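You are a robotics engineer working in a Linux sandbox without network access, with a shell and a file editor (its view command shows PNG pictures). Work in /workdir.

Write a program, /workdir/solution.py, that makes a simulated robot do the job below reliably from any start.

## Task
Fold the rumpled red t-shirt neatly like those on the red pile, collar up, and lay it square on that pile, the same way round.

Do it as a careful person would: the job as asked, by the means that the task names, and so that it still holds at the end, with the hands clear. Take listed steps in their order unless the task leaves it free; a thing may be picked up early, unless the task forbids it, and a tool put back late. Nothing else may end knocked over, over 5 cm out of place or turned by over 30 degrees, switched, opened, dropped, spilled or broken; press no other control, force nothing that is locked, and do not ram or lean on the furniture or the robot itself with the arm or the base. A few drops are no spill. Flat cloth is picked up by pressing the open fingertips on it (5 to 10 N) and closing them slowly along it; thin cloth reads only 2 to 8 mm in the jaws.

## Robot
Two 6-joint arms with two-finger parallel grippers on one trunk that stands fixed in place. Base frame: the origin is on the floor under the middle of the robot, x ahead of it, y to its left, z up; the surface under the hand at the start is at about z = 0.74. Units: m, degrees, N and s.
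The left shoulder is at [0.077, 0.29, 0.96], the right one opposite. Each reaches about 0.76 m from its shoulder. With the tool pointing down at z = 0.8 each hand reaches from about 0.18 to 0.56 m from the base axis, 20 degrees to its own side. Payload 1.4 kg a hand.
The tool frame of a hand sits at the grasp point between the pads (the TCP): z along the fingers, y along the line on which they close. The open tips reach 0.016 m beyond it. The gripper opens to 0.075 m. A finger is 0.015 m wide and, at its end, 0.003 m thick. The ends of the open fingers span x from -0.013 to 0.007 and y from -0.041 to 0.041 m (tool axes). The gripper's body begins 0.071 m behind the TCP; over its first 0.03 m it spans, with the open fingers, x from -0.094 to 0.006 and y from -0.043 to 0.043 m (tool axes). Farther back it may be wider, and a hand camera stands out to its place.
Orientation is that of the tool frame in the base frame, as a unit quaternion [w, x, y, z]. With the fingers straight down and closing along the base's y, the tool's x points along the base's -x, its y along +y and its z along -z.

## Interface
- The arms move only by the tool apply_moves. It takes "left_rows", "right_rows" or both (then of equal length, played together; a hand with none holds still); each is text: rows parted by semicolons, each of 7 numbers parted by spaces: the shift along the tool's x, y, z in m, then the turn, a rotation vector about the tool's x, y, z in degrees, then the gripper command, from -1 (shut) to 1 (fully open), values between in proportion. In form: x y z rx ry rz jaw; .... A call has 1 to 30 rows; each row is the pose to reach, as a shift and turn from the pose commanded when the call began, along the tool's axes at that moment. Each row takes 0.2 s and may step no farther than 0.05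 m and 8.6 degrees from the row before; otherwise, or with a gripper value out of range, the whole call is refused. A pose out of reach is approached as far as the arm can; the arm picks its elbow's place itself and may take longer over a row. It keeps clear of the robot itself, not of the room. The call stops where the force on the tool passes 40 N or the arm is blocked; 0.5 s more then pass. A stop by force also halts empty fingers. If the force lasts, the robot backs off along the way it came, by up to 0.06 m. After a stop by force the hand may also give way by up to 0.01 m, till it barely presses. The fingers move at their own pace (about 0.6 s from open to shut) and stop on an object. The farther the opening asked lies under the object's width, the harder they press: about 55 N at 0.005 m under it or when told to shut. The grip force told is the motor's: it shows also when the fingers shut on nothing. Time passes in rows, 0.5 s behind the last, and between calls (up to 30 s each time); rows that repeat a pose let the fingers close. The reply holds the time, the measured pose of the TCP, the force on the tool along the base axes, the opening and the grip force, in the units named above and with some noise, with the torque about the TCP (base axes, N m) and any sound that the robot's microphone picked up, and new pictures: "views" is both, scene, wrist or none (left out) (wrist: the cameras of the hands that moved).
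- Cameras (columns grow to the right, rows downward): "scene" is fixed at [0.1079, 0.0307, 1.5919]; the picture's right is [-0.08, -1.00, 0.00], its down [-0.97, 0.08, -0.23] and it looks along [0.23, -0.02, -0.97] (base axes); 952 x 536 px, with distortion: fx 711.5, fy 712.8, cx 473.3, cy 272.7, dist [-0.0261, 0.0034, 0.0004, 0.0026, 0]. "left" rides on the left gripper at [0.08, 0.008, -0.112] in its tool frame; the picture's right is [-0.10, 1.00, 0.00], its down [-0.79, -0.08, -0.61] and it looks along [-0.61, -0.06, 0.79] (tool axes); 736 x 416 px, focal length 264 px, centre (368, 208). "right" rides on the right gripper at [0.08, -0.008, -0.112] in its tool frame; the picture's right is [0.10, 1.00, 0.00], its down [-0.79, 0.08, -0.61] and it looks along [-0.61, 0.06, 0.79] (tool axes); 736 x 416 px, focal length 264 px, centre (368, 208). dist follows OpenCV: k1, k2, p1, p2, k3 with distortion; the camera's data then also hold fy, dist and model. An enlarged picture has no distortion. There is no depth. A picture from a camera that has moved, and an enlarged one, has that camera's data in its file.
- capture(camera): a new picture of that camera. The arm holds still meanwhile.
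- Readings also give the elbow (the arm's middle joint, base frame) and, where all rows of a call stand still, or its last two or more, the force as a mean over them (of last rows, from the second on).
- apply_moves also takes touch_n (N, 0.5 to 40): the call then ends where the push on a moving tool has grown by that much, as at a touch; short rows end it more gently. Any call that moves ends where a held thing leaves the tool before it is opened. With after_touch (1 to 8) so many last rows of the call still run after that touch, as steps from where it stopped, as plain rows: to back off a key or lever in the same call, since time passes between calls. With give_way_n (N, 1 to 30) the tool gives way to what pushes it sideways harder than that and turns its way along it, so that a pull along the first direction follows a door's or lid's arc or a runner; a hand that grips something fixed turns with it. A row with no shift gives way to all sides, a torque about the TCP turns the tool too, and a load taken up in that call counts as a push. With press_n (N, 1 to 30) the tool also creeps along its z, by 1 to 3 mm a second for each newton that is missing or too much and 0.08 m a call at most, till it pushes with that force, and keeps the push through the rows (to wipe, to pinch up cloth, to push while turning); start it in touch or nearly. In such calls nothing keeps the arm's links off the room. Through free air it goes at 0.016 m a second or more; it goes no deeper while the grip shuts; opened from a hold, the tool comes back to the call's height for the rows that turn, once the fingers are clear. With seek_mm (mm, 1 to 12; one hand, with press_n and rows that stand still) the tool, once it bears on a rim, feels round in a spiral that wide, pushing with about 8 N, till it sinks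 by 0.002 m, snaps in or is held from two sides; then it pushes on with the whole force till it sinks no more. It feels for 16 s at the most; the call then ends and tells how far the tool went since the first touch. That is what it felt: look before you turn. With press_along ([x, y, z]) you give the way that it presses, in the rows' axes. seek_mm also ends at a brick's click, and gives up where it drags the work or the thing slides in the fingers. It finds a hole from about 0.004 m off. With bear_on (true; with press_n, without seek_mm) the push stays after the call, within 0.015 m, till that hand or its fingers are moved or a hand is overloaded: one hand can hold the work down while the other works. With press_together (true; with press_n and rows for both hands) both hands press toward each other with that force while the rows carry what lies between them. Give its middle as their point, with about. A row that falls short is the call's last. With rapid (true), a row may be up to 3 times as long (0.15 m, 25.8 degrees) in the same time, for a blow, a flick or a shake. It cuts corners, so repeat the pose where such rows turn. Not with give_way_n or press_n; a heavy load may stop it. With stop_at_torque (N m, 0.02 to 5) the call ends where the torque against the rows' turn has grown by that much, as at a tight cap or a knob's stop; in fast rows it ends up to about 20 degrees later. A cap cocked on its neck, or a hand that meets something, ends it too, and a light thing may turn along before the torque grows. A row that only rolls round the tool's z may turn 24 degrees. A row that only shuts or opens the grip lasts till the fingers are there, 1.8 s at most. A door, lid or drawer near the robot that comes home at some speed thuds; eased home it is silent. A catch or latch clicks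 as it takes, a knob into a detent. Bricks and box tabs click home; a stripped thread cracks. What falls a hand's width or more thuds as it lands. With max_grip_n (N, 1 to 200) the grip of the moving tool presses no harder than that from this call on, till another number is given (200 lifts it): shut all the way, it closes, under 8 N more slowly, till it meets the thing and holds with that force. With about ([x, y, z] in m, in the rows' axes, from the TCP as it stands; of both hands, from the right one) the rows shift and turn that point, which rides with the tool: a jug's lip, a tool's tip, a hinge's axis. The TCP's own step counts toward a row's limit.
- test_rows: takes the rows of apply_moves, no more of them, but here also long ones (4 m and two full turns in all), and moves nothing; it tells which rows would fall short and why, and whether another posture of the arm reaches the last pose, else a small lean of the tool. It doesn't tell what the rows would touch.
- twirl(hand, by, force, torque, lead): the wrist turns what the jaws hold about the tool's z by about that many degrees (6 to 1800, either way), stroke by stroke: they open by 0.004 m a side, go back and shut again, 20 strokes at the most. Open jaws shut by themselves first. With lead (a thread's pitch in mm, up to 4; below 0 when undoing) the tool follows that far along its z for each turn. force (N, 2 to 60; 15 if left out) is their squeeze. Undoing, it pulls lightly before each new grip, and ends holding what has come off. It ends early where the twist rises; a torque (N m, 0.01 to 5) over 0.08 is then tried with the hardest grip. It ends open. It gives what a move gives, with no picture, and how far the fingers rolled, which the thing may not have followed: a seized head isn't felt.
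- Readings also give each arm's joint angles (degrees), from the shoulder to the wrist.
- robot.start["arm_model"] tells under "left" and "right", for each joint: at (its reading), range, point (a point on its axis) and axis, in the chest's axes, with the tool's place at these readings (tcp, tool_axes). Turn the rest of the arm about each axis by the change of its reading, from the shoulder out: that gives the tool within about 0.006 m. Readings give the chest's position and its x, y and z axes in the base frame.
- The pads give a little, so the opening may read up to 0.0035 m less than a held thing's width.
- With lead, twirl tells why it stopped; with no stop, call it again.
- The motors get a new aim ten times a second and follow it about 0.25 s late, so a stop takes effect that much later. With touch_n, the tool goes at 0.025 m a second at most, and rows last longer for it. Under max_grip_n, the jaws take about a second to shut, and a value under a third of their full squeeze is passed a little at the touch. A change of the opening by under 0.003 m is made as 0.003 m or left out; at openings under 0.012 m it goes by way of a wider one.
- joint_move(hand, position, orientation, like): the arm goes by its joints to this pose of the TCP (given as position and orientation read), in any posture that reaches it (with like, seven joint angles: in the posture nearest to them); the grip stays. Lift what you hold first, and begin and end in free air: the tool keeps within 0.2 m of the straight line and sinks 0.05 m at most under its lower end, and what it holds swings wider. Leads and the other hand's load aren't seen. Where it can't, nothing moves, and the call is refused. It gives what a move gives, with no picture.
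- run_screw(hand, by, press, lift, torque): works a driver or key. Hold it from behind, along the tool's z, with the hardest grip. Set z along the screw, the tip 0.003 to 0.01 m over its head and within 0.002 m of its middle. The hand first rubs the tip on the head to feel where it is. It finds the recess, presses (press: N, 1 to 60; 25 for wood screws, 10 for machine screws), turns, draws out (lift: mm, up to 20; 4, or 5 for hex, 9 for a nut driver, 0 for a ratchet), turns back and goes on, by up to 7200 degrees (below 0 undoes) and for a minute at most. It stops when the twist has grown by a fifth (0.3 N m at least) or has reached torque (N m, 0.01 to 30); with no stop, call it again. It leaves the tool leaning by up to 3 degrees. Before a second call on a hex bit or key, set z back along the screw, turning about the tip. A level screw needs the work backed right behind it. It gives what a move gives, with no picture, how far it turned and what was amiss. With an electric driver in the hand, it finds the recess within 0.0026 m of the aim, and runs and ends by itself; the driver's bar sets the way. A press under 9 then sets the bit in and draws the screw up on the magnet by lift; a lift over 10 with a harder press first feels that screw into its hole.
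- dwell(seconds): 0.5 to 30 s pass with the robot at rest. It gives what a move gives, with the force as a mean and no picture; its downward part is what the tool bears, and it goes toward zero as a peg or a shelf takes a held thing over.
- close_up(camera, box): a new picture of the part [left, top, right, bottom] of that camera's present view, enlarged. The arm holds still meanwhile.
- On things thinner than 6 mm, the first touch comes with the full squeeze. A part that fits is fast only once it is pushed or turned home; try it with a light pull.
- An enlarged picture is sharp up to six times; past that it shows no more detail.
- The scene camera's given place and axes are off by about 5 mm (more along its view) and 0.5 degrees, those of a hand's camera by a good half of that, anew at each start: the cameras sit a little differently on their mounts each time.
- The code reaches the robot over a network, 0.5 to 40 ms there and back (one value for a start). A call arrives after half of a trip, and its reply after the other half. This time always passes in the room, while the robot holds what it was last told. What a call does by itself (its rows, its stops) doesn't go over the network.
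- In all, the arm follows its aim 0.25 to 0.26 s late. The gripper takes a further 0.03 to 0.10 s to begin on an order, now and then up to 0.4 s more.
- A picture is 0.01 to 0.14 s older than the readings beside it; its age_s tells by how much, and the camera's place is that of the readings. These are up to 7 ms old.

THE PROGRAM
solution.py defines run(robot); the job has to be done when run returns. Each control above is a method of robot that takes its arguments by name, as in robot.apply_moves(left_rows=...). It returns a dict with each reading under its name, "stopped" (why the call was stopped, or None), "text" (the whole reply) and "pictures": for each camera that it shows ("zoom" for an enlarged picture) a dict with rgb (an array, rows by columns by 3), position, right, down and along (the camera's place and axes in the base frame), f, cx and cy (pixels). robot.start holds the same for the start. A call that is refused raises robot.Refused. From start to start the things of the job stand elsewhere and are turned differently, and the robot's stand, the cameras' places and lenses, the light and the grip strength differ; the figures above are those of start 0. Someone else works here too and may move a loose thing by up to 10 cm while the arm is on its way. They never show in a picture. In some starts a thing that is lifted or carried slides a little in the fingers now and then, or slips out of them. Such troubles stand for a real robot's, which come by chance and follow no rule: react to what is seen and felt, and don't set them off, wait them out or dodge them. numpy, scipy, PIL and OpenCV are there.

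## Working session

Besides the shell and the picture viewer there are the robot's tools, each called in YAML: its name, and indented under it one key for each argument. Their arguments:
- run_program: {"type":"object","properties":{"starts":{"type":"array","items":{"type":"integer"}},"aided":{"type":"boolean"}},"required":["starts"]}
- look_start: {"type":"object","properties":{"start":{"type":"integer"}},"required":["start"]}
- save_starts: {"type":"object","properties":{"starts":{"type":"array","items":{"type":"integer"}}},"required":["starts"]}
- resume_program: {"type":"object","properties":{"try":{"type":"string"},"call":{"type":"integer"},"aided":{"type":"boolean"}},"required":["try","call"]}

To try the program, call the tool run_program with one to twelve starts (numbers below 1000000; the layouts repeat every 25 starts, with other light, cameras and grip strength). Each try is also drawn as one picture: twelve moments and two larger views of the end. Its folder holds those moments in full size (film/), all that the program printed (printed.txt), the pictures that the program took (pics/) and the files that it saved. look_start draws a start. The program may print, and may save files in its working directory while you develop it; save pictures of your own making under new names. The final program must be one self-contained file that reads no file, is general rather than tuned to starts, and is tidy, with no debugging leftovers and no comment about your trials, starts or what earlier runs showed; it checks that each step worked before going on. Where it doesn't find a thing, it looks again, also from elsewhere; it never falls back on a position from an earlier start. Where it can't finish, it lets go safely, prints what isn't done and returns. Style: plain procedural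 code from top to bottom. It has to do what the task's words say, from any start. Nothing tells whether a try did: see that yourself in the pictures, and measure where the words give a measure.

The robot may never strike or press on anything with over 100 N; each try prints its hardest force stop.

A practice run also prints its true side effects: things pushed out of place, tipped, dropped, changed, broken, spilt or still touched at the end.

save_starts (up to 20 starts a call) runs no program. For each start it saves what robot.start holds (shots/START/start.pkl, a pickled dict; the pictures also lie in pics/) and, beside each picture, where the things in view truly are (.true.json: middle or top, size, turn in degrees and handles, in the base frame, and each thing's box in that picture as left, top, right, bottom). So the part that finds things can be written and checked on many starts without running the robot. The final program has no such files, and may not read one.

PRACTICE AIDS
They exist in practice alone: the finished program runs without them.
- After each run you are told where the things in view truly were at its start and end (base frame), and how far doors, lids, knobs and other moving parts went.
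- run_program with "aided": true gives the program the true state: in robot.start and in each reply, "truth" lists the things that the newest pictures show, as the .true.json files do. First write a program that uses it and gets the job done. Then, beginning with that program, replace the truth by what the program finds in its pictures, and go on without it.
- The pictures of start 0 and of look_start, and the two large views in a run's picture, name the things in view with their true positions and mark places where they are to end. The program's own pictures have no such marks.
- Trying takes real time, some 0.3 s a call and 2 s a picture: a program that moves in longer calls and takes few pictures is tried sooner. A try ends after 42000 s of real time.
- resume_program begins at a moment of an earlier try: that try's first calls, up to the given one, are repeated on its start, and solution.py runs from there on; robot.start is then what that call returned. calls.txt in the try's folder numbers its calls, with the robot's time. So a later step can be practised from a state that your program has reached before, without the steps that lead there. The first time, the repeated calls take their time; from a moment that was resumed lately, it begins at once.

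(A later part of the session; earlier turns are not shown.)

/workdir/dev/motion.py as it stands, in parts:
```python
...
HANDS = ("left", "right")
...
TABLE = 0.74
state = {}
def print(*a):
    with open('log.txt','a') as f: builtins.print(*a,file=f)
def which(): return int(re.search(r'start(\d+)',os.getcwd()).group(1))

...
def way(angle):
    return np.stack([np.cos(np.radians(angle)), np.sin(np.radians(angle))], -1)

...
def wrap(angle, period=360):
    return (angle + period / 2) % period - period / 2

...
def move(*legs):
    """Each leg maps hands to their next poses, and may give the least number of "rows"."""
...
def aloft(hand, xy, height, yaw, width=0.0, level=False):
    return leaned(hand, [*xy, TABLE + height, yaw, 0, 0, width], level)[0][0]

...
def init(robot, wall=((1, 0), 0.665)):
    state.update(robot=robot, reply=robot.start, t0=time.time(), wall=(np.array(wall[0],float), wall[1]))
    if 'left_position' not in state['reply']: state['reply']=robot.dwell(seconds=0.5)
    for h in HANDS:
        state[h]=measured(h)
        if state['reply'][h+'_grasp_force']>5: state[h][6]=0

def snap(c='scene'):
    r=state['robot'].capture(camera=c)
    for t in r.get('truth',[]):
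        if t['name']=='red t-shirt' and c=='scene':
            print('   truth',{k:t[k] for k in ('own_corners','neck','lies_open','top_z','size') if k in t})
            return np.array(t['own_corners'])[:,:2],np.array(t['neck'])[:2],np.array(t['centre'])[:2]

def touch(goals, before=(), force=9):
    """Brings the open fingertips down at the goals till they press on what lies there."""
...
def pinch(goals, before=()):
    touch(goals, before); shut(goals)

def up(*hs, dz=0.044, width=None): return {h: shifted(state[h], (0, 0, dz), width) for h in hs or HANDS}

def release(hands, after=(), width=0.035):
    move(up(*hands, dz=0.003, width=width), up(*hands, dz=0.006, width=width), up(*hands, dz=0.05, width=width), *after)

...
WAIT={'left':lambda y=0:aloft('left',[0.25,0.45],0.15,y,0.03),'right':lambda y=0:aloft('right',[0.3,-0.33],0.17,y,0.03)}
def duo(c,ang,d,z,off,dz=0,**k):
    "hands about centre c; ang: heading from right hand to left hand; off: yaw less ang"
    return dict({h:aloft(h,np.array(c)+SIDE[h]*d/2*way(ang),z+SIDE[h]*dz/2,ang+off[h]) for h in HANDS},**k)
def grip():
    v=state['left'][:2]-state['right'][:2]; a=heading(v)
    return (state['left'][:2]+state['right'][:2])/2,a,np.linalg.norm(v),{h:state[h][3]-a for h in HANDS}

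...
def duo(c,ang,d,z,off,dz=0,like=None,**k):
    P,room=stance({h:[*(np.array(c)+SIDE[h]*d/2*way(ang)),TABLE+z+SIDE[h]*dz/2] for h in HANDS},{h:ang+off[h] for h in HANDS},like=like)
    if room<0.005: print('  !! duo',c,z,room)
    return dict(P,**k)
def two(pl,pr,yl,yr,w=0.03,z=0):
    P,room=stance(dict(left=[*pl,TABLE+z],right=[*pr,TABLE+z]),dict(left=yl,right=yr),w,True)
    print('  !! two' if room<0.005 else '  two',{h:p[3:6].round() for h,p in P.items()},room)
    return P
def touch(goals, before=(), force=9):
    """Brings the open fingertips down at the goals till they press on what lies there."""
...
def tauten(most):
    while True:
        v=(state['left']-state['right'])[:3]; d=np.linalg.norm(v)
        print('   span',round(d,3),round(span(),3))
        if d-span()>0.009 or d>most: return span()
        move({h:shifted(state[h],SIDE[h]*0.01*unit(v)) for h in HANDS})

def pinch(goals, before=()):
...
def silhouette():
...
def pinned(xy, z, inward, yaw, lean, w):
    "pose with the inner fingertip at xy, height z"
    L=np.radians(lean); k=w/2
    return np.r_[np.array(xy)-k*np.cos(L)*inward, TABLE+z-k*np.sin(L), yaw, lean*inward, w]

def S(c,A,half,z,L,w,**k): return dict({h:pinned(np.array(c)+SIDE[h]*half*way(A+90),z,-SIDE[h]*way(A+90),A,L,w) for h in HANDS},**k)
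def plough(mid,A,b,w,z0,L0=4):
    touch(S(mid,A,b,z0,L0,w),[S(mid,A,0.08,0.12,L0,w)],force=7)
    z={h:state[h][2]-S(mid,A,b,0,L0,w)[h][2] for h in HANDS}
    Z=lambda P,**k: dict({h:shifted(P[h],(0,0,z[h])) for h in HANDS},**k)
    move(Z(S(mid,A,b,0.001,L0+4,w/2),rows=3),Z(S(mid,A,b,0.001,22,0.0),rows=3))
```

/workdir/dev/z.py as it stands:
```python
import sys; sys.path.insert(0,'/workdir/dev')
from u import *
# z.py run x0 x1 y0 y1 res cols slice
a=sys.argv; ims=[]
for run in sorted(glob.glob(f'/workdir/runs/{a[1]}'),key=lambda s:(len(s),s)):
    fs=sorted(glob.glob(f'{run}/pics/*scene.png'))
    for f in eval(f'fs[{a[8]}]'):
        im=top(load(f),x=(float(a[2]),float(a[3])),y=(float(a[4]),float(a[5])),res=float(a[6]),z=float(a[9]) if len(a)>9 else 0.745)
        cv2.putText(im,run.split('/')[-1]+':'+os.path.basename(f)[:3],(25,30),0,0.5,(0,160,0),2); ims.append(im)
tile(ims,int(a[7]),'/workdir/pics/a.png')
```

View /workdir/pics/a.png

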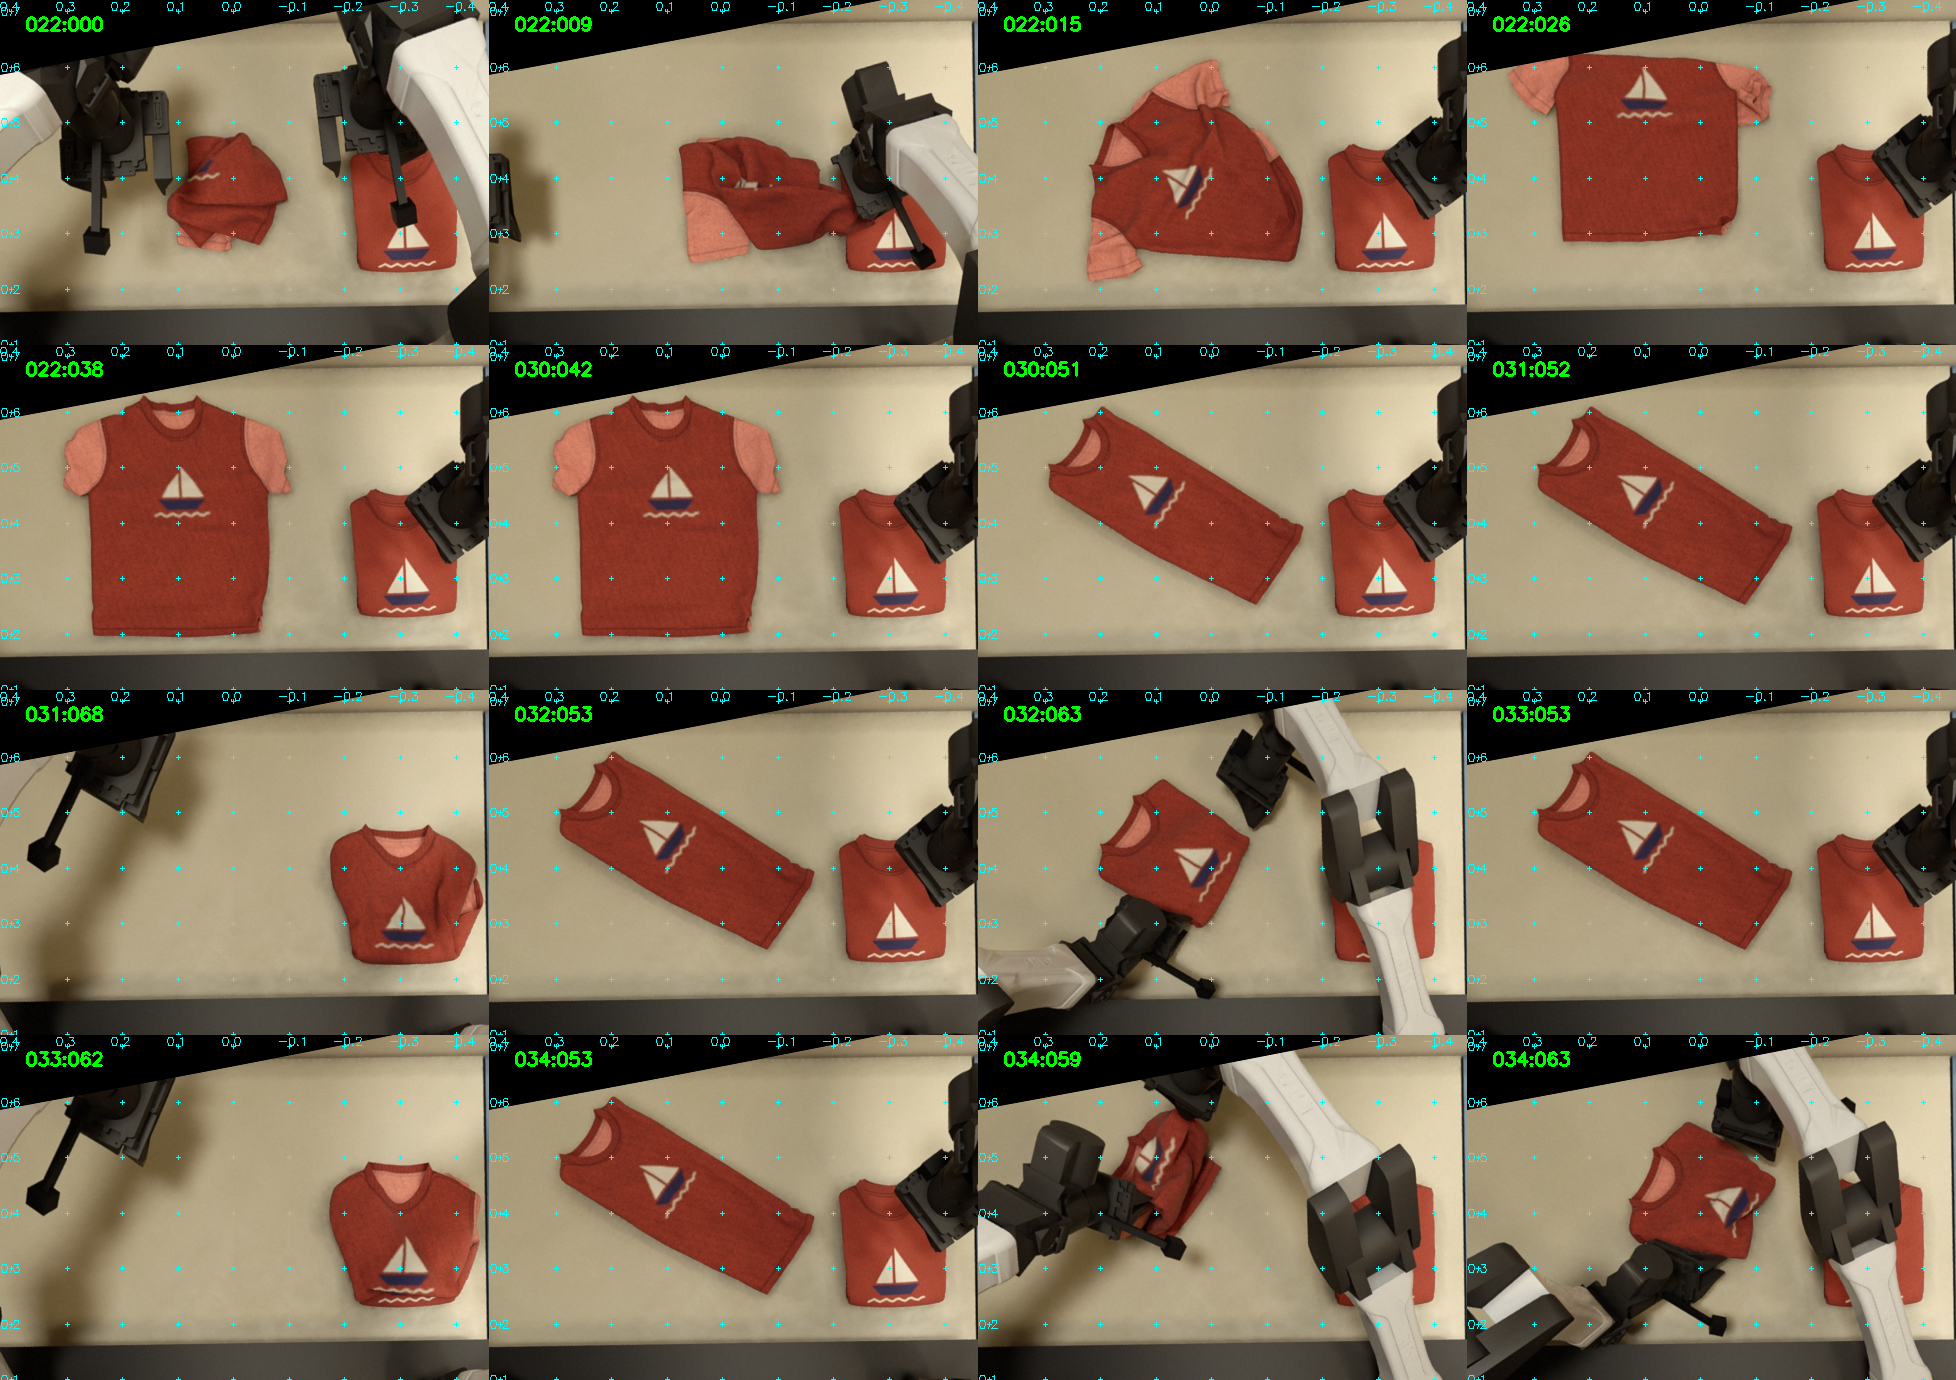

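```bash
cd /workdir; cat runs/032_start100/log.txt | cut -c1-600; echo; cat runs/034_start100/log.txt | cut -c1-600; grep truth runs/030_start100/log.txt runs/022_start100/log.txt runs/031_start100/log.txt| cut -c1-330; cat runs/032_start100/calls.txt | tail -12 | cut -c1-150
```

```text
[76] t=83.2 lr | [0.346 0.111 0.744] [59.  3. -2.] e=[-1. -1.  2.] F=[1.1, -0.1, 6.9] w=0.0461 | [0.502 0.019 0.747] [59.  9. 11.] e=[0. 0. 5.] F=[4.9, 4.1, 6.4] w=0.0438  
[184] t=85.2 lr | [0.367 0.097 0.747] [ 59.  19. -12.] e=[ 1. -3.  2.] F=[-0.5, -0.4, 4.4] w=0.0025 | [0.486 0.032 0.748] [59. -2. 24.] e=[4. 2. 3.] F=[-9.5, -6.4, 6.0] w=0.0016  
[378] t=88.9 lr | [0.426 0.202 0.889] [ 59.  34. -20.] e=[-2. -1. -1.] F=[-2.9, -1.4, -0.4] w=0.0023 | [0.543 0.132 0.889] [59. 10. 60.] e=[-1. -1. -1.] F=[11.7, 5.8, -0.9] w=0.0016  
[558] t=92.9 lr | [0.314 0.014 0.765] [ 59.  34. -21.] e=[-0. -0.  0.] F=[-1.9, 3.7, 4.0] w=0.0023 | [ 0.429 -0.055  0.765] [ 59. -22.  29.] e=[-2.  1. -0.] F=[9.1, 2.9, -1.9] w=0.0016  
[628] t=94.2 lr | [0.285 0.03  0.77 ] [ 59.  31. -17.] e=[  35. -420. -120.] F=[2.8, -1.4, -4.2] w=0.0254 | [ 0.461 -0.075  0.772] [ 59. -17.  31.] e=[ 161.  255. -138.] F=[-11.5, -3.6, 1.5] w=0.0248  ["left hand out of reach, approached as far as the arm can: row 4 (row 4: the arm would meet the robot's body; short by 0.006 m and 0.0 degrees)"]
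   truth {'own_corners': [[0.352, 0.03, 0.741], [0.417, -0.029, 0.743], [0.411, 0.109, 0.759], [0.438, 0.075, 0.741]], 'neck': [0.474, 0.156, 0.742], 'lies_open': 0.29, 'top_z': 0.786}

[42] t=83.2 lr | [0.348 0.109 0.744] [59.  4. -2.] e=[-1. -1.  2.] F=[2.5, -0.3, 6.4] w=0.0491 | [0.499 0.02  0.748] [59.  9. 11.] e=[0. 0. 5.] F=[-6.2, -4.1, 5.4] w=0.0469  
[89] t=85.2 lr | [0.37  0.095 0.747] [ 59.  19. -12.] e=[ 0. -3.  2.] F=[1.2, -1.3, 3.9] w=0.0027 | [0.482 0.033 0.748] [59. -2. 24.] e=[3. 1. 3.] F=[-8.5, -6.2, 5.4] w=0.0018  
[187] t=90.3 lr | [0.376 0.072 0.889] [ 66.  27. -12.] e=[-2. -0. -1.] F=[-1.7, 1.5, -1.9] w=0.0027 | [0.495 0.023 0.889] [67.  4. 36.] e=[-1.  1. -1.] F=[12.0, 5.6, 1.1] w=0.0018  
   truth {'own_corners': [[0.38, 0.078, 0.741], [0.448, 0.006, 0.742], [0.459, 0.094, 0.741], [0.434, 0.12, 0.741]], 'neck': [0.481, 0.16, 0.742], 'lies_open': 0.23, 'top_z': 0.896}
[246] t=92.9 lr | [ 0.321 -0.068  0.768] [ 67.  38. -39.] e=[ 1. -2.  3.] F=[0.6, 0.1, 4.4] w=0.0026 | [ 0.437 -0.116  0.765] [ 67. -14.   6.] e=[-1.  0. -0.] F=[5.0, 3.2, -0.5] w=0.0018  
  !! tight left [ 2.8900e-01 -5.3000e-02  7.8800e-01  6.7000e+01  3.0990e+01 -3.7455e+01
  2.5000e-02] -0.001
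  !! tight left [ 2.7600e-01 -4.7000e-02  8.5800e-01  6.7000e+01  3.2933e+01 -4.2143e+01
  2.5000e-02] -0.004
[300] t=96.0 lr | [ 0.29  -0.051  0.786] [ 66.  31. -38.] e=[  40. -501. -104.] F=[-0.7, -0.3, -2.5] w=0.0245 | [ 0.47 -0.13  0.8 ] [67. -9.  4.] e=[ 170.  200. -110.] F=[-3.2, -1.1, -1.3] w=0.0248  ['left hand out of reach, approached as far as the arm can: row 13 (row 13: joint 6 at its end (1 is at the shoulder); short by 0.012 m and 3.0 degrees)']
   truth {'own_corners': [[0.37, 0.033, 0.741], [0.435, -0.038, 0.741], [0.44, 0.037, 0.741], [0.416, 0.065, 0.744]], 'neck': [0.458, 0.096, 0.742], 'lies_open': 0.29, 'top_z': 0.791}
runs/030_start100/log.txt:   truth {'own_corners': [[0.294, -0.086, 0.741], [0.371, -0.146, 0.744], [0.437, 0.188, 0.748], [0.525, 0.141, 0.741]], 'neck': [0.531, 0.243, 0.742], 'lies_open': 0.5, 'top_z': 0.769}
runs/022_start100/log.txt:   truth {'own_corners': [[0.29, -0.203, 0.761], [0.298, -0.145, 0.742], [0.427, -0.042, 0.741], [0.256, 0.062, 0.742]], 'neck': [0.39, 0.051, 0.746], 'lies_open': 0.34, 'top_z': 0.857}
runs/022_start100/log.txt:   truth {'own_corners': [[0.354, -0.101, 0.742], [0.432, -0.123, 0.749], [0.593, -0.003, 0.741], [0.228, 0.216, 0.741]], 'neck': [0.456, 0.193, 0.744], 'lies_open': 0.67, 'top_z': 0.784}
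runs/022_start100/log.txt:   truth {'own_corners': [[0.285, 0.241, 0.754], [0.301, -0.032, 0.749], [0.53, -0.113, 0.741], [0.578, 0.319, 0.741]], 'neck': [0.562, 0.11, 0.743], 'lies_open': 0.75, 'top_z': 0.776}
runs/022_start100/log.txt:   truth {'own_corners': [[0.199, 0.248, 0.75], [0.211, -0.04, 0.746], [0.512, -0.065, 0.741], [0.525, 0.259, 0.741]], 'neck': [0.608, 0.108, 0.742], 'lies_open': 0.88, 'top_z': 0.767}
runs/031_start100/log.txt:   truth {'own_corners': [[0.424, -0.217, 0.786], [0.393, -0.386, 0.782], [0.401, -0.315, 0.787], [0.409, -0.237, 0.793]], 'neck': [0.442, -0.281, 0.783], 'lies_open': 0.33, 'top_z': 0.822}
34 69.2 s apply_moves
35 69.9 s apply_moves
36 74.1 s apply_moves
37 77.5 s apply_moves
38 77.5 s capture
39 83.2 s apply_moves
40 85.2 s apply_moves
41 88.9 s apply_moves
42 88.9 s capture
43 92.9 s apply_moves
44 94.2 s apply_moves
45 94.2 s capture
```

```bash
cd /workdir; cat > solution.py <<'E'
import sys; sys.path.insert(0,'/workdir/dev')
from motion import *
from motion import print
DRY=[[[0.61,0.25],[0.61,-0.05],[0.3,-0.12],[0.3,0.3],[0.5,0.15],[0.4,0.09]]]
def off(c,A,z,L,b):
    return [S(c,A,b,z+0.004,L,0.025,rows=2),S(c,A,b+0.02,z+0.03,L-5,0.025,rows=2)]
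def topile(b):
    y=-0.297; L=30
    move(S([0.42,-0.08],68,b,0.09,L,0),S([0.40,-0.18],58,b,0.10,L,0),S([0.31,-0.275],35,b,0.10,40,0)); snap()
    move(S([0.235,y],0,b,0.085,50,0,rows=6),S([0.23,y],0,b,0.066,50,0))
    L=50
    move(S([0.23,y],0,b,0.072,L,0.025,rows=2),S([0.23,y],0,0.11,0.085,L,0.025,rows=3),S([0.25,y],0,0.15,0.15,40,0.025),dict(left=aloft('left',[0.4,0.1],0.25,-30,0.03),right=aloft('right',[0.3,-0.6],0.25,0,0.03))); snap()
    state['robot'].close_up(camera='scene',box=[500,140,880,410])
def run(robot):
    init(robot); A=59; a=way(A);  W=[dict(left=WAIT['left'](),right=WAIT['right'](30))]
    m=re.search(r'(\d+)_start',os.getcwd()); v=(int(m.group(1))-35)%3 if m else which()
    hem=np.array([0.424,0.065])-0.205*a; b=0.066; L=30
    P=lambda s,z,L=L,**k: S(hem+s*a,A,b,z,L,0,**k)
    if v==0:
        plough(hem+0.19*a,A,b,0.046,0.005)
        move(P(0.205,0.05),P(0.26,0.115),P(0.31,0.14),P(0.30,0.178),P(0.26,0.16),P(0.19,0.095),P(0.15,0.08)); snap()
        topile(b)
    else:
        T=[0,0.10,0.125][v]; b=0.063; L=22
        plough(hem+T*a,A,b,0.046,0.005)
        move(P(T+0.02,0.05,L),P(2*T,T+0.005,L),P(2*T+0.01,T+0.005,L),P(2*T-0.02,T-0.02,L),P(T+0.005,0.025,L,step=0.03),*off(hem+(T+0.005)*a,A,0.025,L,b)); c,n,m=snap()
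        if v==1:
            b=0.066; L=30
            plough(hem+0.2*a,A,b,0.046,0.005)
            move(P(0.21,0.05),P(0.24,0.10),P(0.2,0.115),P(0.13,0.1)); snap()
            topile(b)
E
for v in 0 1; do python3 dev/dry.py $v; done
```

```text
dry time 23.7
dry time 28.3
```

```bash
cd /workdir; python3 - <<'E'
s=open('solution.py').read()
s=s.replace("move(P(0.21,0.05),P(0.24,0.10),P(0.2,0.115),P(0.13,0.1)); snap()","move(P(0.195,0.05),S([0.405,0.02],61,b,0.095,L,0),S([0.405,-0.04],66,b,0.095,L,0)); snap()")
open('solution.py','w').write(s)
E
python3 dev/dry.py 1
```

```text
dry time 27.3
```

resume_program:
  try: "030_start100"
  call: 38
  aided: true

```text
start 100: the program ran to its end; ended at 102 s after 11 calls; force stops 0; side effects: none; picture: runs/035_start100/film.png
truly, at the start (base frame, m): red t-shirt middle [0.372, 0.009, 0.762], its own corners (two of the hem, then the upper outer ends) [[0.334, -0.031, 0.743], [0.374, 0.016, 0.742], [0.426, -0.036, 0.741], [0.289, 0.1, 0.741]], the middle of its top edge [0.402, 0.059, 0.742], 22% lying open; folded red t-shirt middle [0.333, -0.297, 0.771], turned -89.0 degrees; folded red t-shirt middle [0.344, -0.304, 0.75], turned -91.0 degrees; balancer pack middle [0.385, -0.547, 0.749], turned -86.0 degrees; fuse pack middle [0.305, -0.547, 0.748], turned -95.0 degrees; bolt pack middle [0.23, -0.547, 0.748], turned -83.0 degrees
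truly, at the end (base frame, m): red t-shirt middle [0.32, -0.25, 0.786], its own corners (two of the hem, then the upper outer ends) [[0.355, -0.173, 0.755], [0.392, -0.339, 0.786], [0.397, -0.265, 0.785], [0.397, -0.205, 0.776]], the middle of its top edge [0.438, -0.226, 0.774], 33% lying open; fuse pack middle [0.305, -0.547, 0.748], turned -95.0 degrees; bolt pack middle [0.23, -0.547, 0.748], turned -83.0 degrees; flat card box inner wall middle [0.31, -0.657, 0.741], turned to -0.0 degrees (shut 90.0, open 0.0); balancer pack middle [0.385, -0.547, 0.749], turned -86.0 degrees; flat card box wall top middle [0.31, -0.688, 0.741], turned to -0.0 degrees (shut 90.0, open 0.0); flat card box front wall middle [0.31, -0.719, 0.741], turned to -0.0 degrees (shut 90.0, open 0.0); flat card box left front ear middle [0.429, -0.72, 0.741], turned to -0.0 degrees (shut 90.0, open 0.0); flat card box middle [0.31, -0.82, 0.741], turned -180.0 degrees; flat card box left side middle [0.429, -0.82, 0.741], turned to -0.0 degrees (shut 90.0, open 0.0); folded red t-shirt middle [0.329, -0.302, 0.771], turned -89.0 degrees; folded red t-shirt middle [0.343, -0.305, 0.75], turned -91.0 degrees; flat card box back wall middle [0.31, -0.922, 0.741], turned to -0.0 degrees (shut 90.0, open 0.0); box leaflet middle [0.579, -0.892, 0.88], turned -90.0 degrees; flat card box left back ear middle [0.429, -0.92, 0.741], turned to 0.0 degrees (shut 90.0, open 0.0)
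truly, parts that move: flat card box inner wall turns from 90 (shut) to 0 (open) degrees: -0 at the start, -0 to -0 on the way, -0 at the end; flat card box wall top turns from 90 (shut) to 0 (open) degrees: -0 at the start, -0 to -0 on the way, -0 at the end; flat card box front wall turns from 90 (shut) to 0 (open) degrees: -0 at the start, -0 to -0 on the way, -0 at the end; flat card box left front ear turns from 90 (shut) to 0 (open) degrees: -0 at the start, -0 to -0 on the way, -0 at the end; flat card box left side turns from 90 (shut) to 0 (open) degrees: -0 at the start, -0 to -0 on the way, -0 at the end; flat card box back wall turns from 90 (shut) to 0 (open) degrees: -0 at the start, -0 to -0 on the way, -0 at the end; flat card box left back ear turns from 90 (shut) to 0 (open) degrees: 0 at the start, 0 to 0 on the way, 0 at the end
```

resume_program:
  try: "030_start100"
  call: 38
  aided: true

```text
start 100: the program ran to its end; ended at 106 s after 15 calls; force stops 0; side effects: none; picture: runs/036_start100/film.png
truly, at the start (base frame, m): red t-shirt middle [0.372, 0.009, 0.762], its own corners (two of the hem, then the upper outer ends) [[0.334, -0.031, 0.743], [0.374, 0.016, 0.742], [0.426, -0.036, 0.741], [0.289, 0.1, 0.741]], the middle of its top edge [0.402, 0.059, 0.742], 22% lying open; folded red t-shirt middle [0.333, -0.297, 0.771], turned -89.0 degrees; folded red t-shirt middle [0.344, -0.304, 0.75], turned -91.0 degrees; balancer pack middle [0.385, -0.547, 0.749], turned -86.0 degrees; fuse pack middle [0.305, -0.547, 0.748], turned -95.0 degrees; bolt pack middle [0.23, -0.547, 0.748], turned -83.0 degrees
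truly, at the end (base frame, m): red t-shirt middle [0.309, -0.255, 0.791], its own corners (two of the hem, then the upper outer ends) [[0.334, -0.163, 0.749], [0.385, -0.271, 0.79], [0.34, -0.206, 0.796], [0.389, -0.277, 0.791]], the middle of its top edge [0.436, -0.247, 0.783], 29% lying open; fuse pack middle [0.305, -0.547, 0.748], turned -95.0 degrees; bolt pack middle [0.23, -0.547, 0.748], turned -83.0 degrees; flat card box inner wall middle [0.31, -0.657, 0.741], turned to -0.0 degrees (shut 90.0, open 0.0); balancer pack middle [0.385, -0.547, 0.749], turned -86.0 degrees; flat card box wall top middle [0.31, -0.688, 0.741], turned to -0.0 degrees (shut 90.0, open 0.0); flat card box front wall middle [0.31, -0.719, 0.741], turned to -0.0 degrees (shut 90.0, open 0.0); flat card box left front ear middle [0.429, -0.72, 0.741], turned to -0.0 degrees (shut 90.0, open 0.0); flat card box middle [0.31, -0.82, 0.741], turned -180.0 degrees; flat card box left side middle [0.429, -0.82, 0.741], turned to -0.0 degrees (shut 90.0, open 0.0); folded red t-shirt middle [0.33, -0.302, 0.771], turned -91.0 degrees; folded red t-shirt middle [0.344, -0.305, 0.75], turned -91.0 degrees; flat card box back wall middle [0.31, -0.922, 0.741], turned to -0.0 degrees (shut 90.0, open 0.0); flat card box left back ear middle [0.429, -0.92, 0.741], turned to 0.0 degrees (shut 90.0, open 0.0); box leaflet middle [0.579, -0.892, 0.88], turned -90.0 degrees
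truly, parts that move: flat card box inner wall turns from 90 (shut) to 0 (open) degrees: -0 at the start, -0 to -0 on the way, -0 at the end; flat card box wall top turns from 90 (shut) to 0 (open) degrees: -0 at the start, -0 to -0 on the way, -0 at the end; flat card box front wall turns from 90 (shut) to 0 (open) degrees: -0 at the start, -0 to -0 on the way, -0 at the end; flat card box left front ear turns from 90 (shut) to 0 (open) degrees: -0 at the start, -0 to -0 on the way, -0 at the end; flat card box left side turns from 90 (shut) to 0 (open) degrees: -0 at the start, -0 to -0 on the way, -0 at the end; flat card box back wall turns from 90 (shut) to 0 (open) degrees: -0 at the start, -0 to -0 on the way, -0 at the end; flat card box left back ear turns from 90 (shut) to 0 (open) degrees: 0 at the start, 0 to 0 on the way, 0 at the end
```

```bash
cd /workdir; ls -la --time-style=full-iso runs/035*/ runs/036*/ | grep -E 'solution|log'; cat runs/035*/log.txt runs/036*/log.txt | cut -c1-330; python3 dev/z.py '03[56]_*' 0.12 0.68 -0.46 0.34 0.0014 3 1: 0.77
```

```text
-rw-r--r--  1 agent agent    1840 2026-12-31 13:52:27.142265673 +0000 log.txt
-rw-r--r--  1 agent agent    1748 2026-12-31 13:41:16.096574916 +0000 solution.py
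-rw-r--r--  1 agent agent    2498 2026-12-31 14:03:58.186234639 +0000 log.txt
-rw-r--r--  1 agent agent    1748 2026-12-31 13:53:23.994695428 +0000 solution.py
[39] t=82.4 lr | [0.339 0.096 0.744] [59.  3. -2.] e=[-1. -2.  2.] F=[0.3, 0.5, 8.8] w=0.047 | [0.493 0.007 0.747] [59.  9. 11.] e=[0. 1. 5.] F=[-4.2, -2.8, 5.4] w=0.0469  
[93] t=84.3 lr | [0.36  0.082 0.747] [ 59.  19. -12.] e=[ 0. -4.  2.] F=[1.2, -0.9, 3.6] w=0.0027 | [0.475 0.02  0.749] [59. -2. 24.] e=[2. 2. 4.] F=[3.8, 0.9, 4.9] w=0.0019  
[281] t=90.9 lr | [0.382 0.125 0.878] [ 59.  25. -15.] e=[-1. -1. -0.] F=[0.6, 0.6, 3.2] w=0.0025 | [0.497 0.059 0.878] [59.  1. 38.] e=[ 0.  1. -0.] F=[-6.8, -3.5, -0.3] w=0.0019  
[347] t=93.0 lr | [0.337 0.052 0.819] [ 59.  25. -15.] e=[-2.  0. -1.] F=[-0.1, 1.2, 0.9] w=0.0025 | [ 0.452 -0.015  0.82 ] [59. -9. 27.] e=[-0.  1.  0.] F=[10.1, 5.6, -0.4] w=0.0019  
   truth {'own_corners': [[0.365, 0.131, 0.741], [0.469, 0.022, 0.741], [0.495, 0.134, 0.741], [0.439, 0.139, 0.741]], 'neck': [0.487, 0.204, 0.742], 'lies_open': 0.32, 'top_z': 0.824}
[503] t=95.9 lr | [ 0.271 -0.22   0.838] [ 35.  23. -32.] e=[-1.  1. -2.] F=[1.1, -3.5, 0.7] w=0.0023 | [ 0.35  -0.33   0.838] [ 35. -22.  33.] e=[ 2. -1. -2.] F=[5.4, -1.3, -1.4] w=0.0019  
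   truth {'own_corners': [[0.352, -0.141, 0.742], [0.466, -0.26, 0.751], [0.444, -0.201, 0.754], [0.413, -0.156, 0.741]], 'neck': [0.462, -0.139, 0.742], 'lies_open': 0.31, 'top_z': 0.841}
[602] t=98.1 lr | [ 0.229 -0.233  0.809] [  0.   0. -51.] e=[-1. -2.  3.] F=[-0.6, -0.3, 4.1] w=0.0022 | [ 0.231 -0.363  0.807] [-0.  0. 50.] e=[1. 0. 1.] F=[-0.2, 1.4, 2.9] w=0.0019  
[667] t=102.1 lr | [0.4   0.098 0.99 ] [-30.   9.  -5.] e=[ 0. -2.  0.] F=[-4.3, 2.5, -1.9] w=0.0312 | [ 0.3   -0.599  0.991] [ 0.  6. -8.] e=[0. 1. 1.] F=[-3.6, 2.5, -0.7] w=0.0309  
   truth {'own_corners': [[0.355, -0.173, 0.755], [0.392, -0.339, 0.786], [0.397, -0.265, 0.785], [0.397, -0.205, 0.776]], 'neck': [0.438, -0.226, 0.774], 'lies_open': 0.33, 'top_z': 0.818}
[42] t=81.5 lr | [0.296 0.017 0.745] [59.  3. -2.] e=[-0. -2.  3.] F=[0.1, 0.8, 10.8] w=0.0461 | [ 0.444 -0.07   0.744] [59. -4.  2.] e=[-0. -0.  2.] F=[0.7, 0.8, 1.8] w=0.0459  
[72] t=82.2 r | [ 0.443 -0.069  0.742] [59. -4.  2.] e=[-1. -0.  3.] F=[4.2, 1.8, 3.5] w=0.0459  
[129] t=84.0 lr | [0.316 0.002 0.748] [ 59.  19. -13.] e=[-0. -5.  3.] F=[0.1, -0.5, 2.2] w=0.0031 | [ 0.423 -0.059  0.745] [ 59. -19.  11.] e=[-1. -1.  3.] F=[-10.2, -5.0, 3.0] w=0.0016  
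[305] t=88.9 lr | [0.29  0.028 0.79 ] [59. 15. -9.] e=[-1.  0. -1.] F=[2.7, -2.0, -2.5] w=0.0251 | [ 0.452 -0.069  0.791] [ 59. -11.  11.] e=[-2.  0. -1.] F=[9.1, 5.2, -1.1] w=0.0248  
   truth {'own_corners': [[0.314, 0.087, 0.742], [0.412, -0.066, 0.742], [0.435, 0.185, 0.747], [0.523, 0.138, 0.741]], 'neck': [0.528, 0.24, 0.742], 'lies_open': 0.41, 'top_z': 0.784}
[362] t=92.5 lr | [0.345 0.106 0.744] [59.  4. -2.] e=[-0. -0.  2.] F=[-1.2, 0.2, 5.9] w=0.0462 | [0.498 0.016 0.748] [59.  9. 11.] e=[0. 1. 5.] F=[7.6, 5.9, 5.2] w=0.0458  
[408] t=94.5 lr | [0.366 0.092 0.747] [ 59.  19. -12.] e=[ 1. -3.  2.] F=[1.5, -0.9, 1.7] w=0.0052 | [0.481 0.028 0.749] [59. -2. 24.] e=[3. 1. 4.] F=[4.2, 2.1, 2.3] w=0.0019  
[462] t=97.5 lr | [ 0.342 -0.013  0.834] [ 66.  27. -12.] e=[-2.  0. -1.] F=[-3.1, 3.5, 0.4] w=0.0033 | [ 0.465 -0.067  0.834] [ 66. -10.  22.] e=[-0.  0. -1.] F=[8.6, 3.3, 0.8] w=0.0019  
   truth {'own_corners': [[0.335, 0.061, 0.747], [0.421, -0.1, 0.742], [0.392, 0.064, 0.756], [0.484, 0.023, 0.741]], 'neck': [0.48, 0.128, 0.742], 'lies_open': 0.31, 'top_z': 0.845}
[517] t=100.0 lr | [ 0.271 -0.219  0.838] [ 36.  23. -32.] e=[-1.  2. -2.] F=[-1.7, 4.8, 0.7] w=0.0033 | [ 0.349 -0.329  0.838] [ 35. -22.  32.] e=[ 1. -0. -2.] F=[6.9, -1.6, -1.6] w=0.0019  
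   truth {'own_corners': [[0.338, -0.121, 0.751], [0.429, -0.203, 0.758], [0.363, -0.16, 0.769], [0.435, -0.207, 0.762]], 'neck': [0.463, -0.153, 0.742], 'lies_open': 0.28, 'top_z': 0.842}
[586] t=102.2 lr | [ 0.231 -0.233  0.808] [  1.   1. -50.] e=[ 1. -2.  2.] F=[-2.5, 6.4, 4.4] w=0.0033 | [ 0.231 -0.363  0.806] [ 0.  0. 50.] e=[1. 0. 0.] F=[-1.8, 3.6, 2.8] w=0.0019  
[630] t=106.2 lr | [0.399 0.099 0.989] [-30.   8.  -5.] e=[-1. -1. -1.] F=[-3.9, 2.1, -1.5] w=0.0311 | [ 0.301 -0.599  0.989] [ 0.  6. -8.] e=[ 1.  1. -1.] F=[2.9, -3.2, 1.5] w=0.0309  
   truth {'own_corners': [[0.334, -0.163, 0.749], [0.385, -0.271, 0.79], [0.34, -0.206, 0.796], [0.389, -0.277, 0.791]], 'neck': [0.436, -0.247, 0.783], 'lies_open': 0.29, 'top_z': 0.82}
```

View /workdir/pics/a.png

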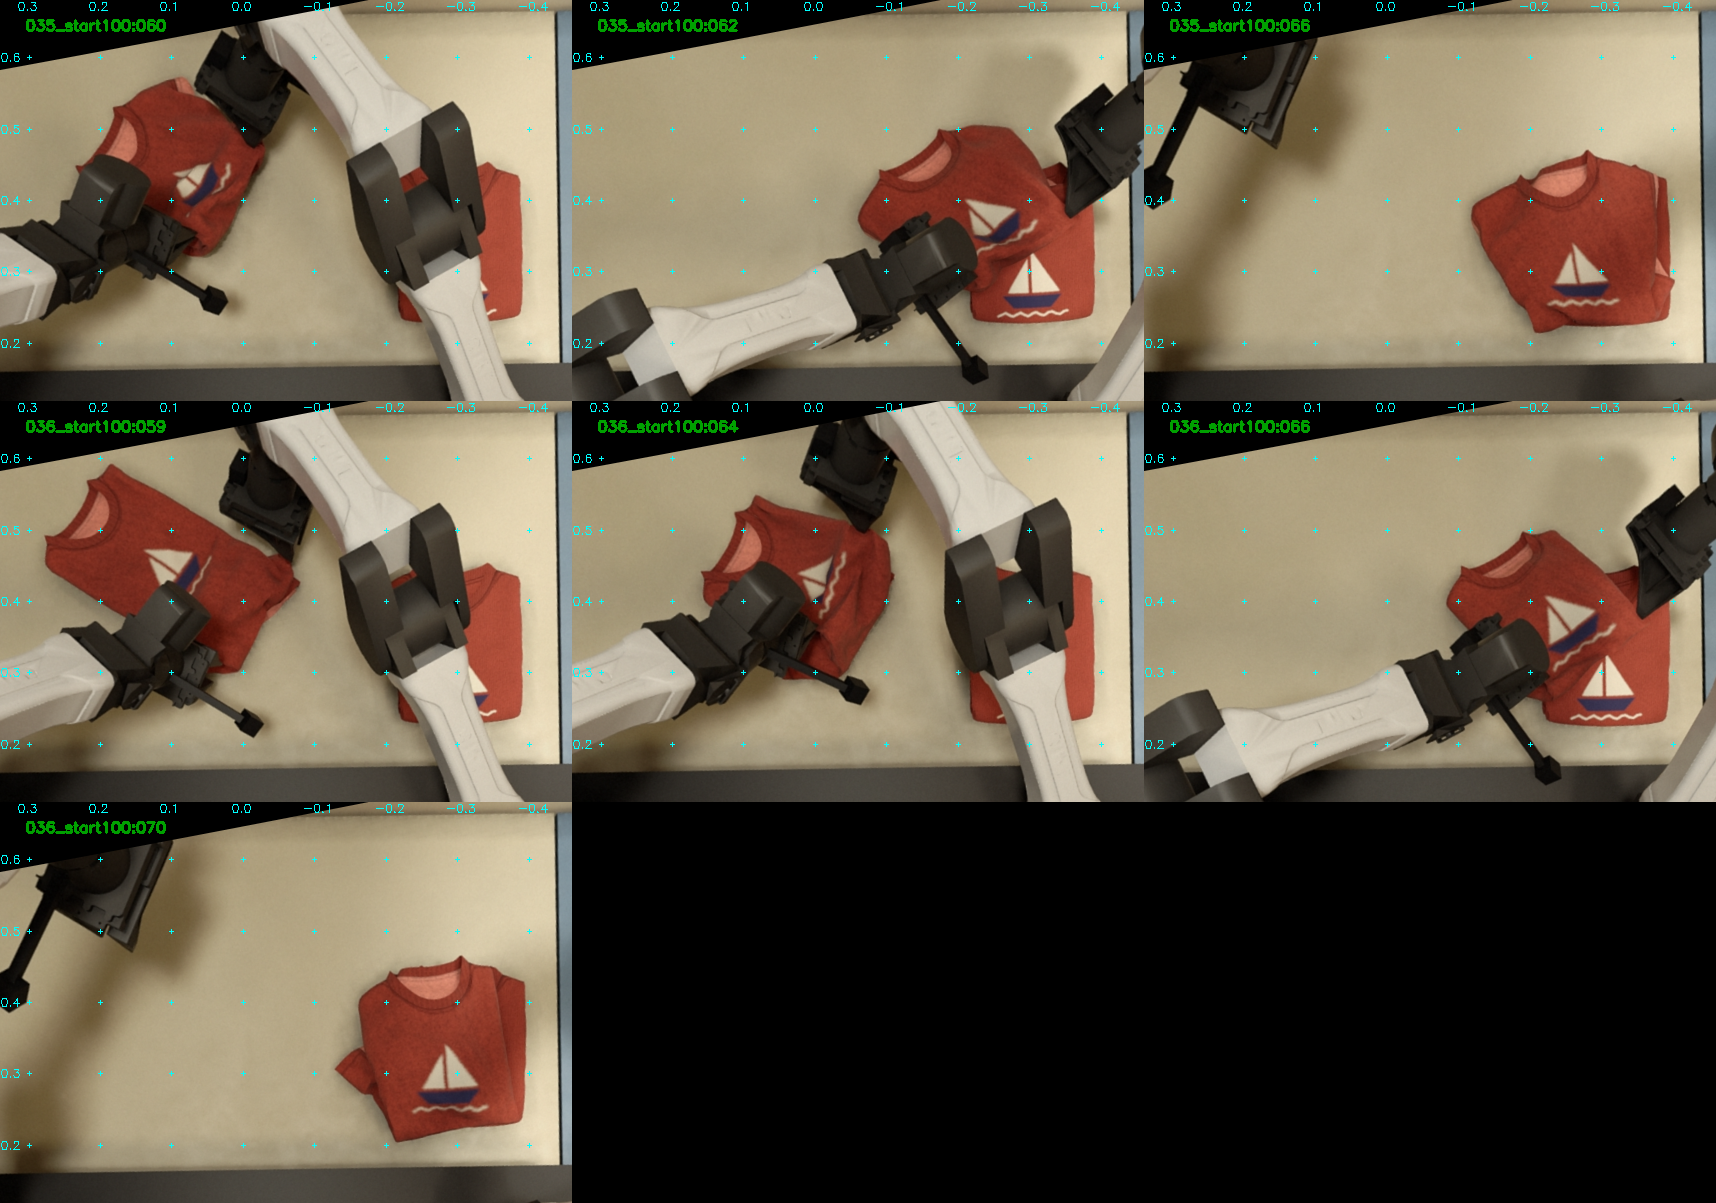

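```bash
cd /workdir; cat >> dev/motion.py <<'E'

def plough1(h,xy,inward,yaw,w,z0,L0=4,L1=22,before=()):
    P=lambda z,L,w: pinned(xy,z,inward,yaw,L,w)
    touch({h:P(z0,L0,w)},[*before,{h:P(0.12,L0,w)}],force=7)
    z=state[h][2]-P(0,L0,w)[2]
    move({h:P(z+0.001,L0+4,w/2),'rows':3},{h:P(z+0.001,L1,0),'rows':3})
E
cat > solution.py <<'E'
import sys; sys.path.insert(0,'/workdir/dev')
from motion import *
from motion import print
import cv2
DRY=[[[0.61,0.25],[0.61,-0.05],[0.3,-0.12],[0.3,0.3],[0.475,-0.06],[0.4,0.09]]]
def run(robot):
    init(robot); W=[dict(left=WAIT['left'](),right=WAIT['right'](30))]
    ps=np.array([0.587,0.106-0.068]); ph=np.array([0.225,0.098-0.072])
    pinch(two(ps,ph,-10,-10))
    c,a,d,off=grip(); A=55; C=np.array([0.37,0.10]); N=way(A-90); d+=0.015
    D=lambda q,z,e=0,**k: duo(C+q*N,A,d+e,z,off,**k)
    move(up(),duo(c+[0,0.06],20,d,0.16,off),D(0.16,0.325)); d=tauten(0.39)
    move(D(-0.035,0.14,dz=0.015,step=0.035),D(-0.015,0.128,dz=0.015),D(0.095,0.04,step=0.035),D(0.12,0.018))
    release(HANDS,W,0.025); c,n,m=snap()
    p=silhouette()
    if len(p)>9:
        (cx,cy),(u,v),t=cv2.minAreaRect(p.astype(np.float32)); A=55+wrap(t-55,90)
        a=way(A); s=p@a; t=p@way(A+90); s0=np.percentile(s,1.5)+0.205; k=abs(s-s0)<0.01
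        mid=s0*a+(t[k].max()+t[k].min())/2*way(A+90); b=np.ptp(t[k])/2
        print('strip',A,mid,b,np.ptp(s),[np.ptp(t[abs(s-s0-e)<0.005]).round(3) for e in (-0.18,-0.1,0,0.1,0.15)])
    else: mid=np.array([0.43,0.06]); b=0.072
    b-=0.02; L=40
    plough(mid,A,b,0.046,0.005)
    y=-0.06
    move(S(mid,A,b,0.05,L,0),S(mid+[0.03,-0.02],A-15,b,0.23,L,0),S([0.50,y],0,b,0.245,L,0),S([0.50,y],0,b,0.22,L,0,rows=2),S([0.315,y],0,b,0.045,L,0,step=0.035),S([0.275,y],0,b,0.026,L,0))
    e=[0.275,y]
    move(S(e,0,b,0.032,L,0.025,rows=2),S(e,0,0.10,0.045,L,0.025,rows=3),S(e,0,0.14,0.12,30,0.025),*W); c,n,m=snap()
    robot.close_up(camera='scene',box=[330,100,750,400])
    g=n-[0.032,0]
    plough1('right',g,way(180),90,0.06,0.006,2,12)
    R=lambda x,y,z,l=0,**k: dict(right=np.array([x,y,TABLE+z,90,l,0,0]),**k)
    move(R(g[0]-0.02,g[1],0.07),R(g[0]-0.12,g[1],0.19),R(g[0]-0.16,g[1],0.28)); snap('left'); snap('right'); snap()
    y=-0.297
    move(R(0.235,y,0.28),R(0.235,y,0.235,rows=3),R(0.26,y,0.215),R(0.38,y,0.11,-10,step=0.03),R(0.415,y,0.06,-15)); snap()
    release(['right'],[dict(right=aloft('right',[0.3,-0.6],0.25,0,0.03))],0.025); snap()
    robot.close_up(camera='scene',box=[500,140,880,410])
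E
python3 dev/dry.py 0
```

```text
dry time 48.9
```

resume_program:
  try: "022_start100"
  call: 31
  aided: true

```text
start 100: the program ran to its end; ended at 114 s after 26 calls; force stops 0; side effects: none; picture: runs/037_start100/film.png
truly, at the start (base frame, m): red t-shirt middle [0.372, 0.009, 0.762], its own corners (two of the hem, then the upper outer ends) [[0.334, -0.031, 0.743], [0.374, 0.016, 0.742], [0.426, -0.036, 0.741], [0.289, 0.1, 0.741]], the middle of its top edge [0.402, 0.059, 0.742], 22% lying open; folded red t-shirt middle [0.333, -0.297, 0.771], turned -89.0 degrees; folded red t-shirt middle [0.344, -0.304, 0.75], turned -91.0 degrees; balancer pack middle [0.385, -0.547, 0.749], turned -86.0 degrees; fuse pack middle [0.305, -0.547, 0.748], turned -95.0 degrees; bolt pack middle [0.23, -0.547, 0.748], turned -83.0 degrees
truly, at the end (base frame, m): red t-shirt middle [0.305, -0.258, 0.792], its own corners (two of the hem, then the upper outer ends) [[0.291, -0.115, 0.745], [0.322, -0.168, 0.742], [0.389, -0.28, 0.783], [0.243, -0.178, 0.788]], the middle of its top edge [0.423, -0.287, 0.798], 27% lying open; fuse pack middle [0.305, -0.547, 0.748], turned -95.0 degrees; bolt pack middle [0.23, -0.547, 0.748], turned -83.0 degrees; flat card box inner wall middle [0.31, -0.657, 0.741], turned to -0.0 degrees (shut 90.0, open 0.0); balancer pack middle [0.385, -0.547, 0.749], turned -86.0 degrees; flat card box wall top middle [0.31, -0.688, 0.741], turned to -0.0 degrees (shut 90.0, open 0.0); flat card box front wall middle [0.31, -0.719, 0.741], turned to -0.0 degrees (shut 90.0, open 0.0); flat card box left front ear middle [0.429, -0.72, 0.741], turned to -0.0 degrees (shut 90.0, open 0.0);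 flat card box middle [0.31, -0.82, 0.741], turned -180.0 degrees; flat card box left side middle [0.429, -0.82, 0.741], turned to -0.0 degrees (shut 90.0, open 0.0); folded red t-shirt middle [0.333, -0.297, 0.771], turned -89.0 degrees; folded red t-shirt middle [0.344, -0.304, 0.75], turned -91.0 degrees; flat card box back wall middle [0.31, -0.922, 0.741], turned to -0.0 degrees (shut 90.0, open 0.0); box leaflet middle [0.579, -0.892, 0.88], turned -90.0 degrees; flat card box left back ear middle [0.429, -0.92, 0.741], turned to 0.0 degrees (shut 90.0, open 0.0)
truly, parts that move: flat card box inner wall turns from 90 (shut) to 0 (open) degrees: -0 at the start, -0 to -0 on the way, -0 at the end; flat card box wall top turns from 90 (shut) to 0 (open) degrees: -0 at the start, -0 to -0 on the way, -0 at the end; flat card box front wall turns from 90 (shut) to 0 (open) degrees: -0 at the start, -0 to -0 on the way, -0 at the end; flat card box left front ear turns from 90 (shut) to 0 (open) degrees: -0 at the start, -0 to -0 on the way, -0 at the end; flat card box left side turns from 90 (shut) to 0 (open) degrees: -0 at the start, -0 to -0 on the way, -0 at the end; flat card box back wall turns from 90 (shut) to 0 (open) degrees: -0 at the start, -0 to -0 on the way, -0 at the end; flat card box left back ear turns from 90 (shut) to 0 (open) degrees: 0 at the start, 0 to 0 on the way, 0 at the end
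```

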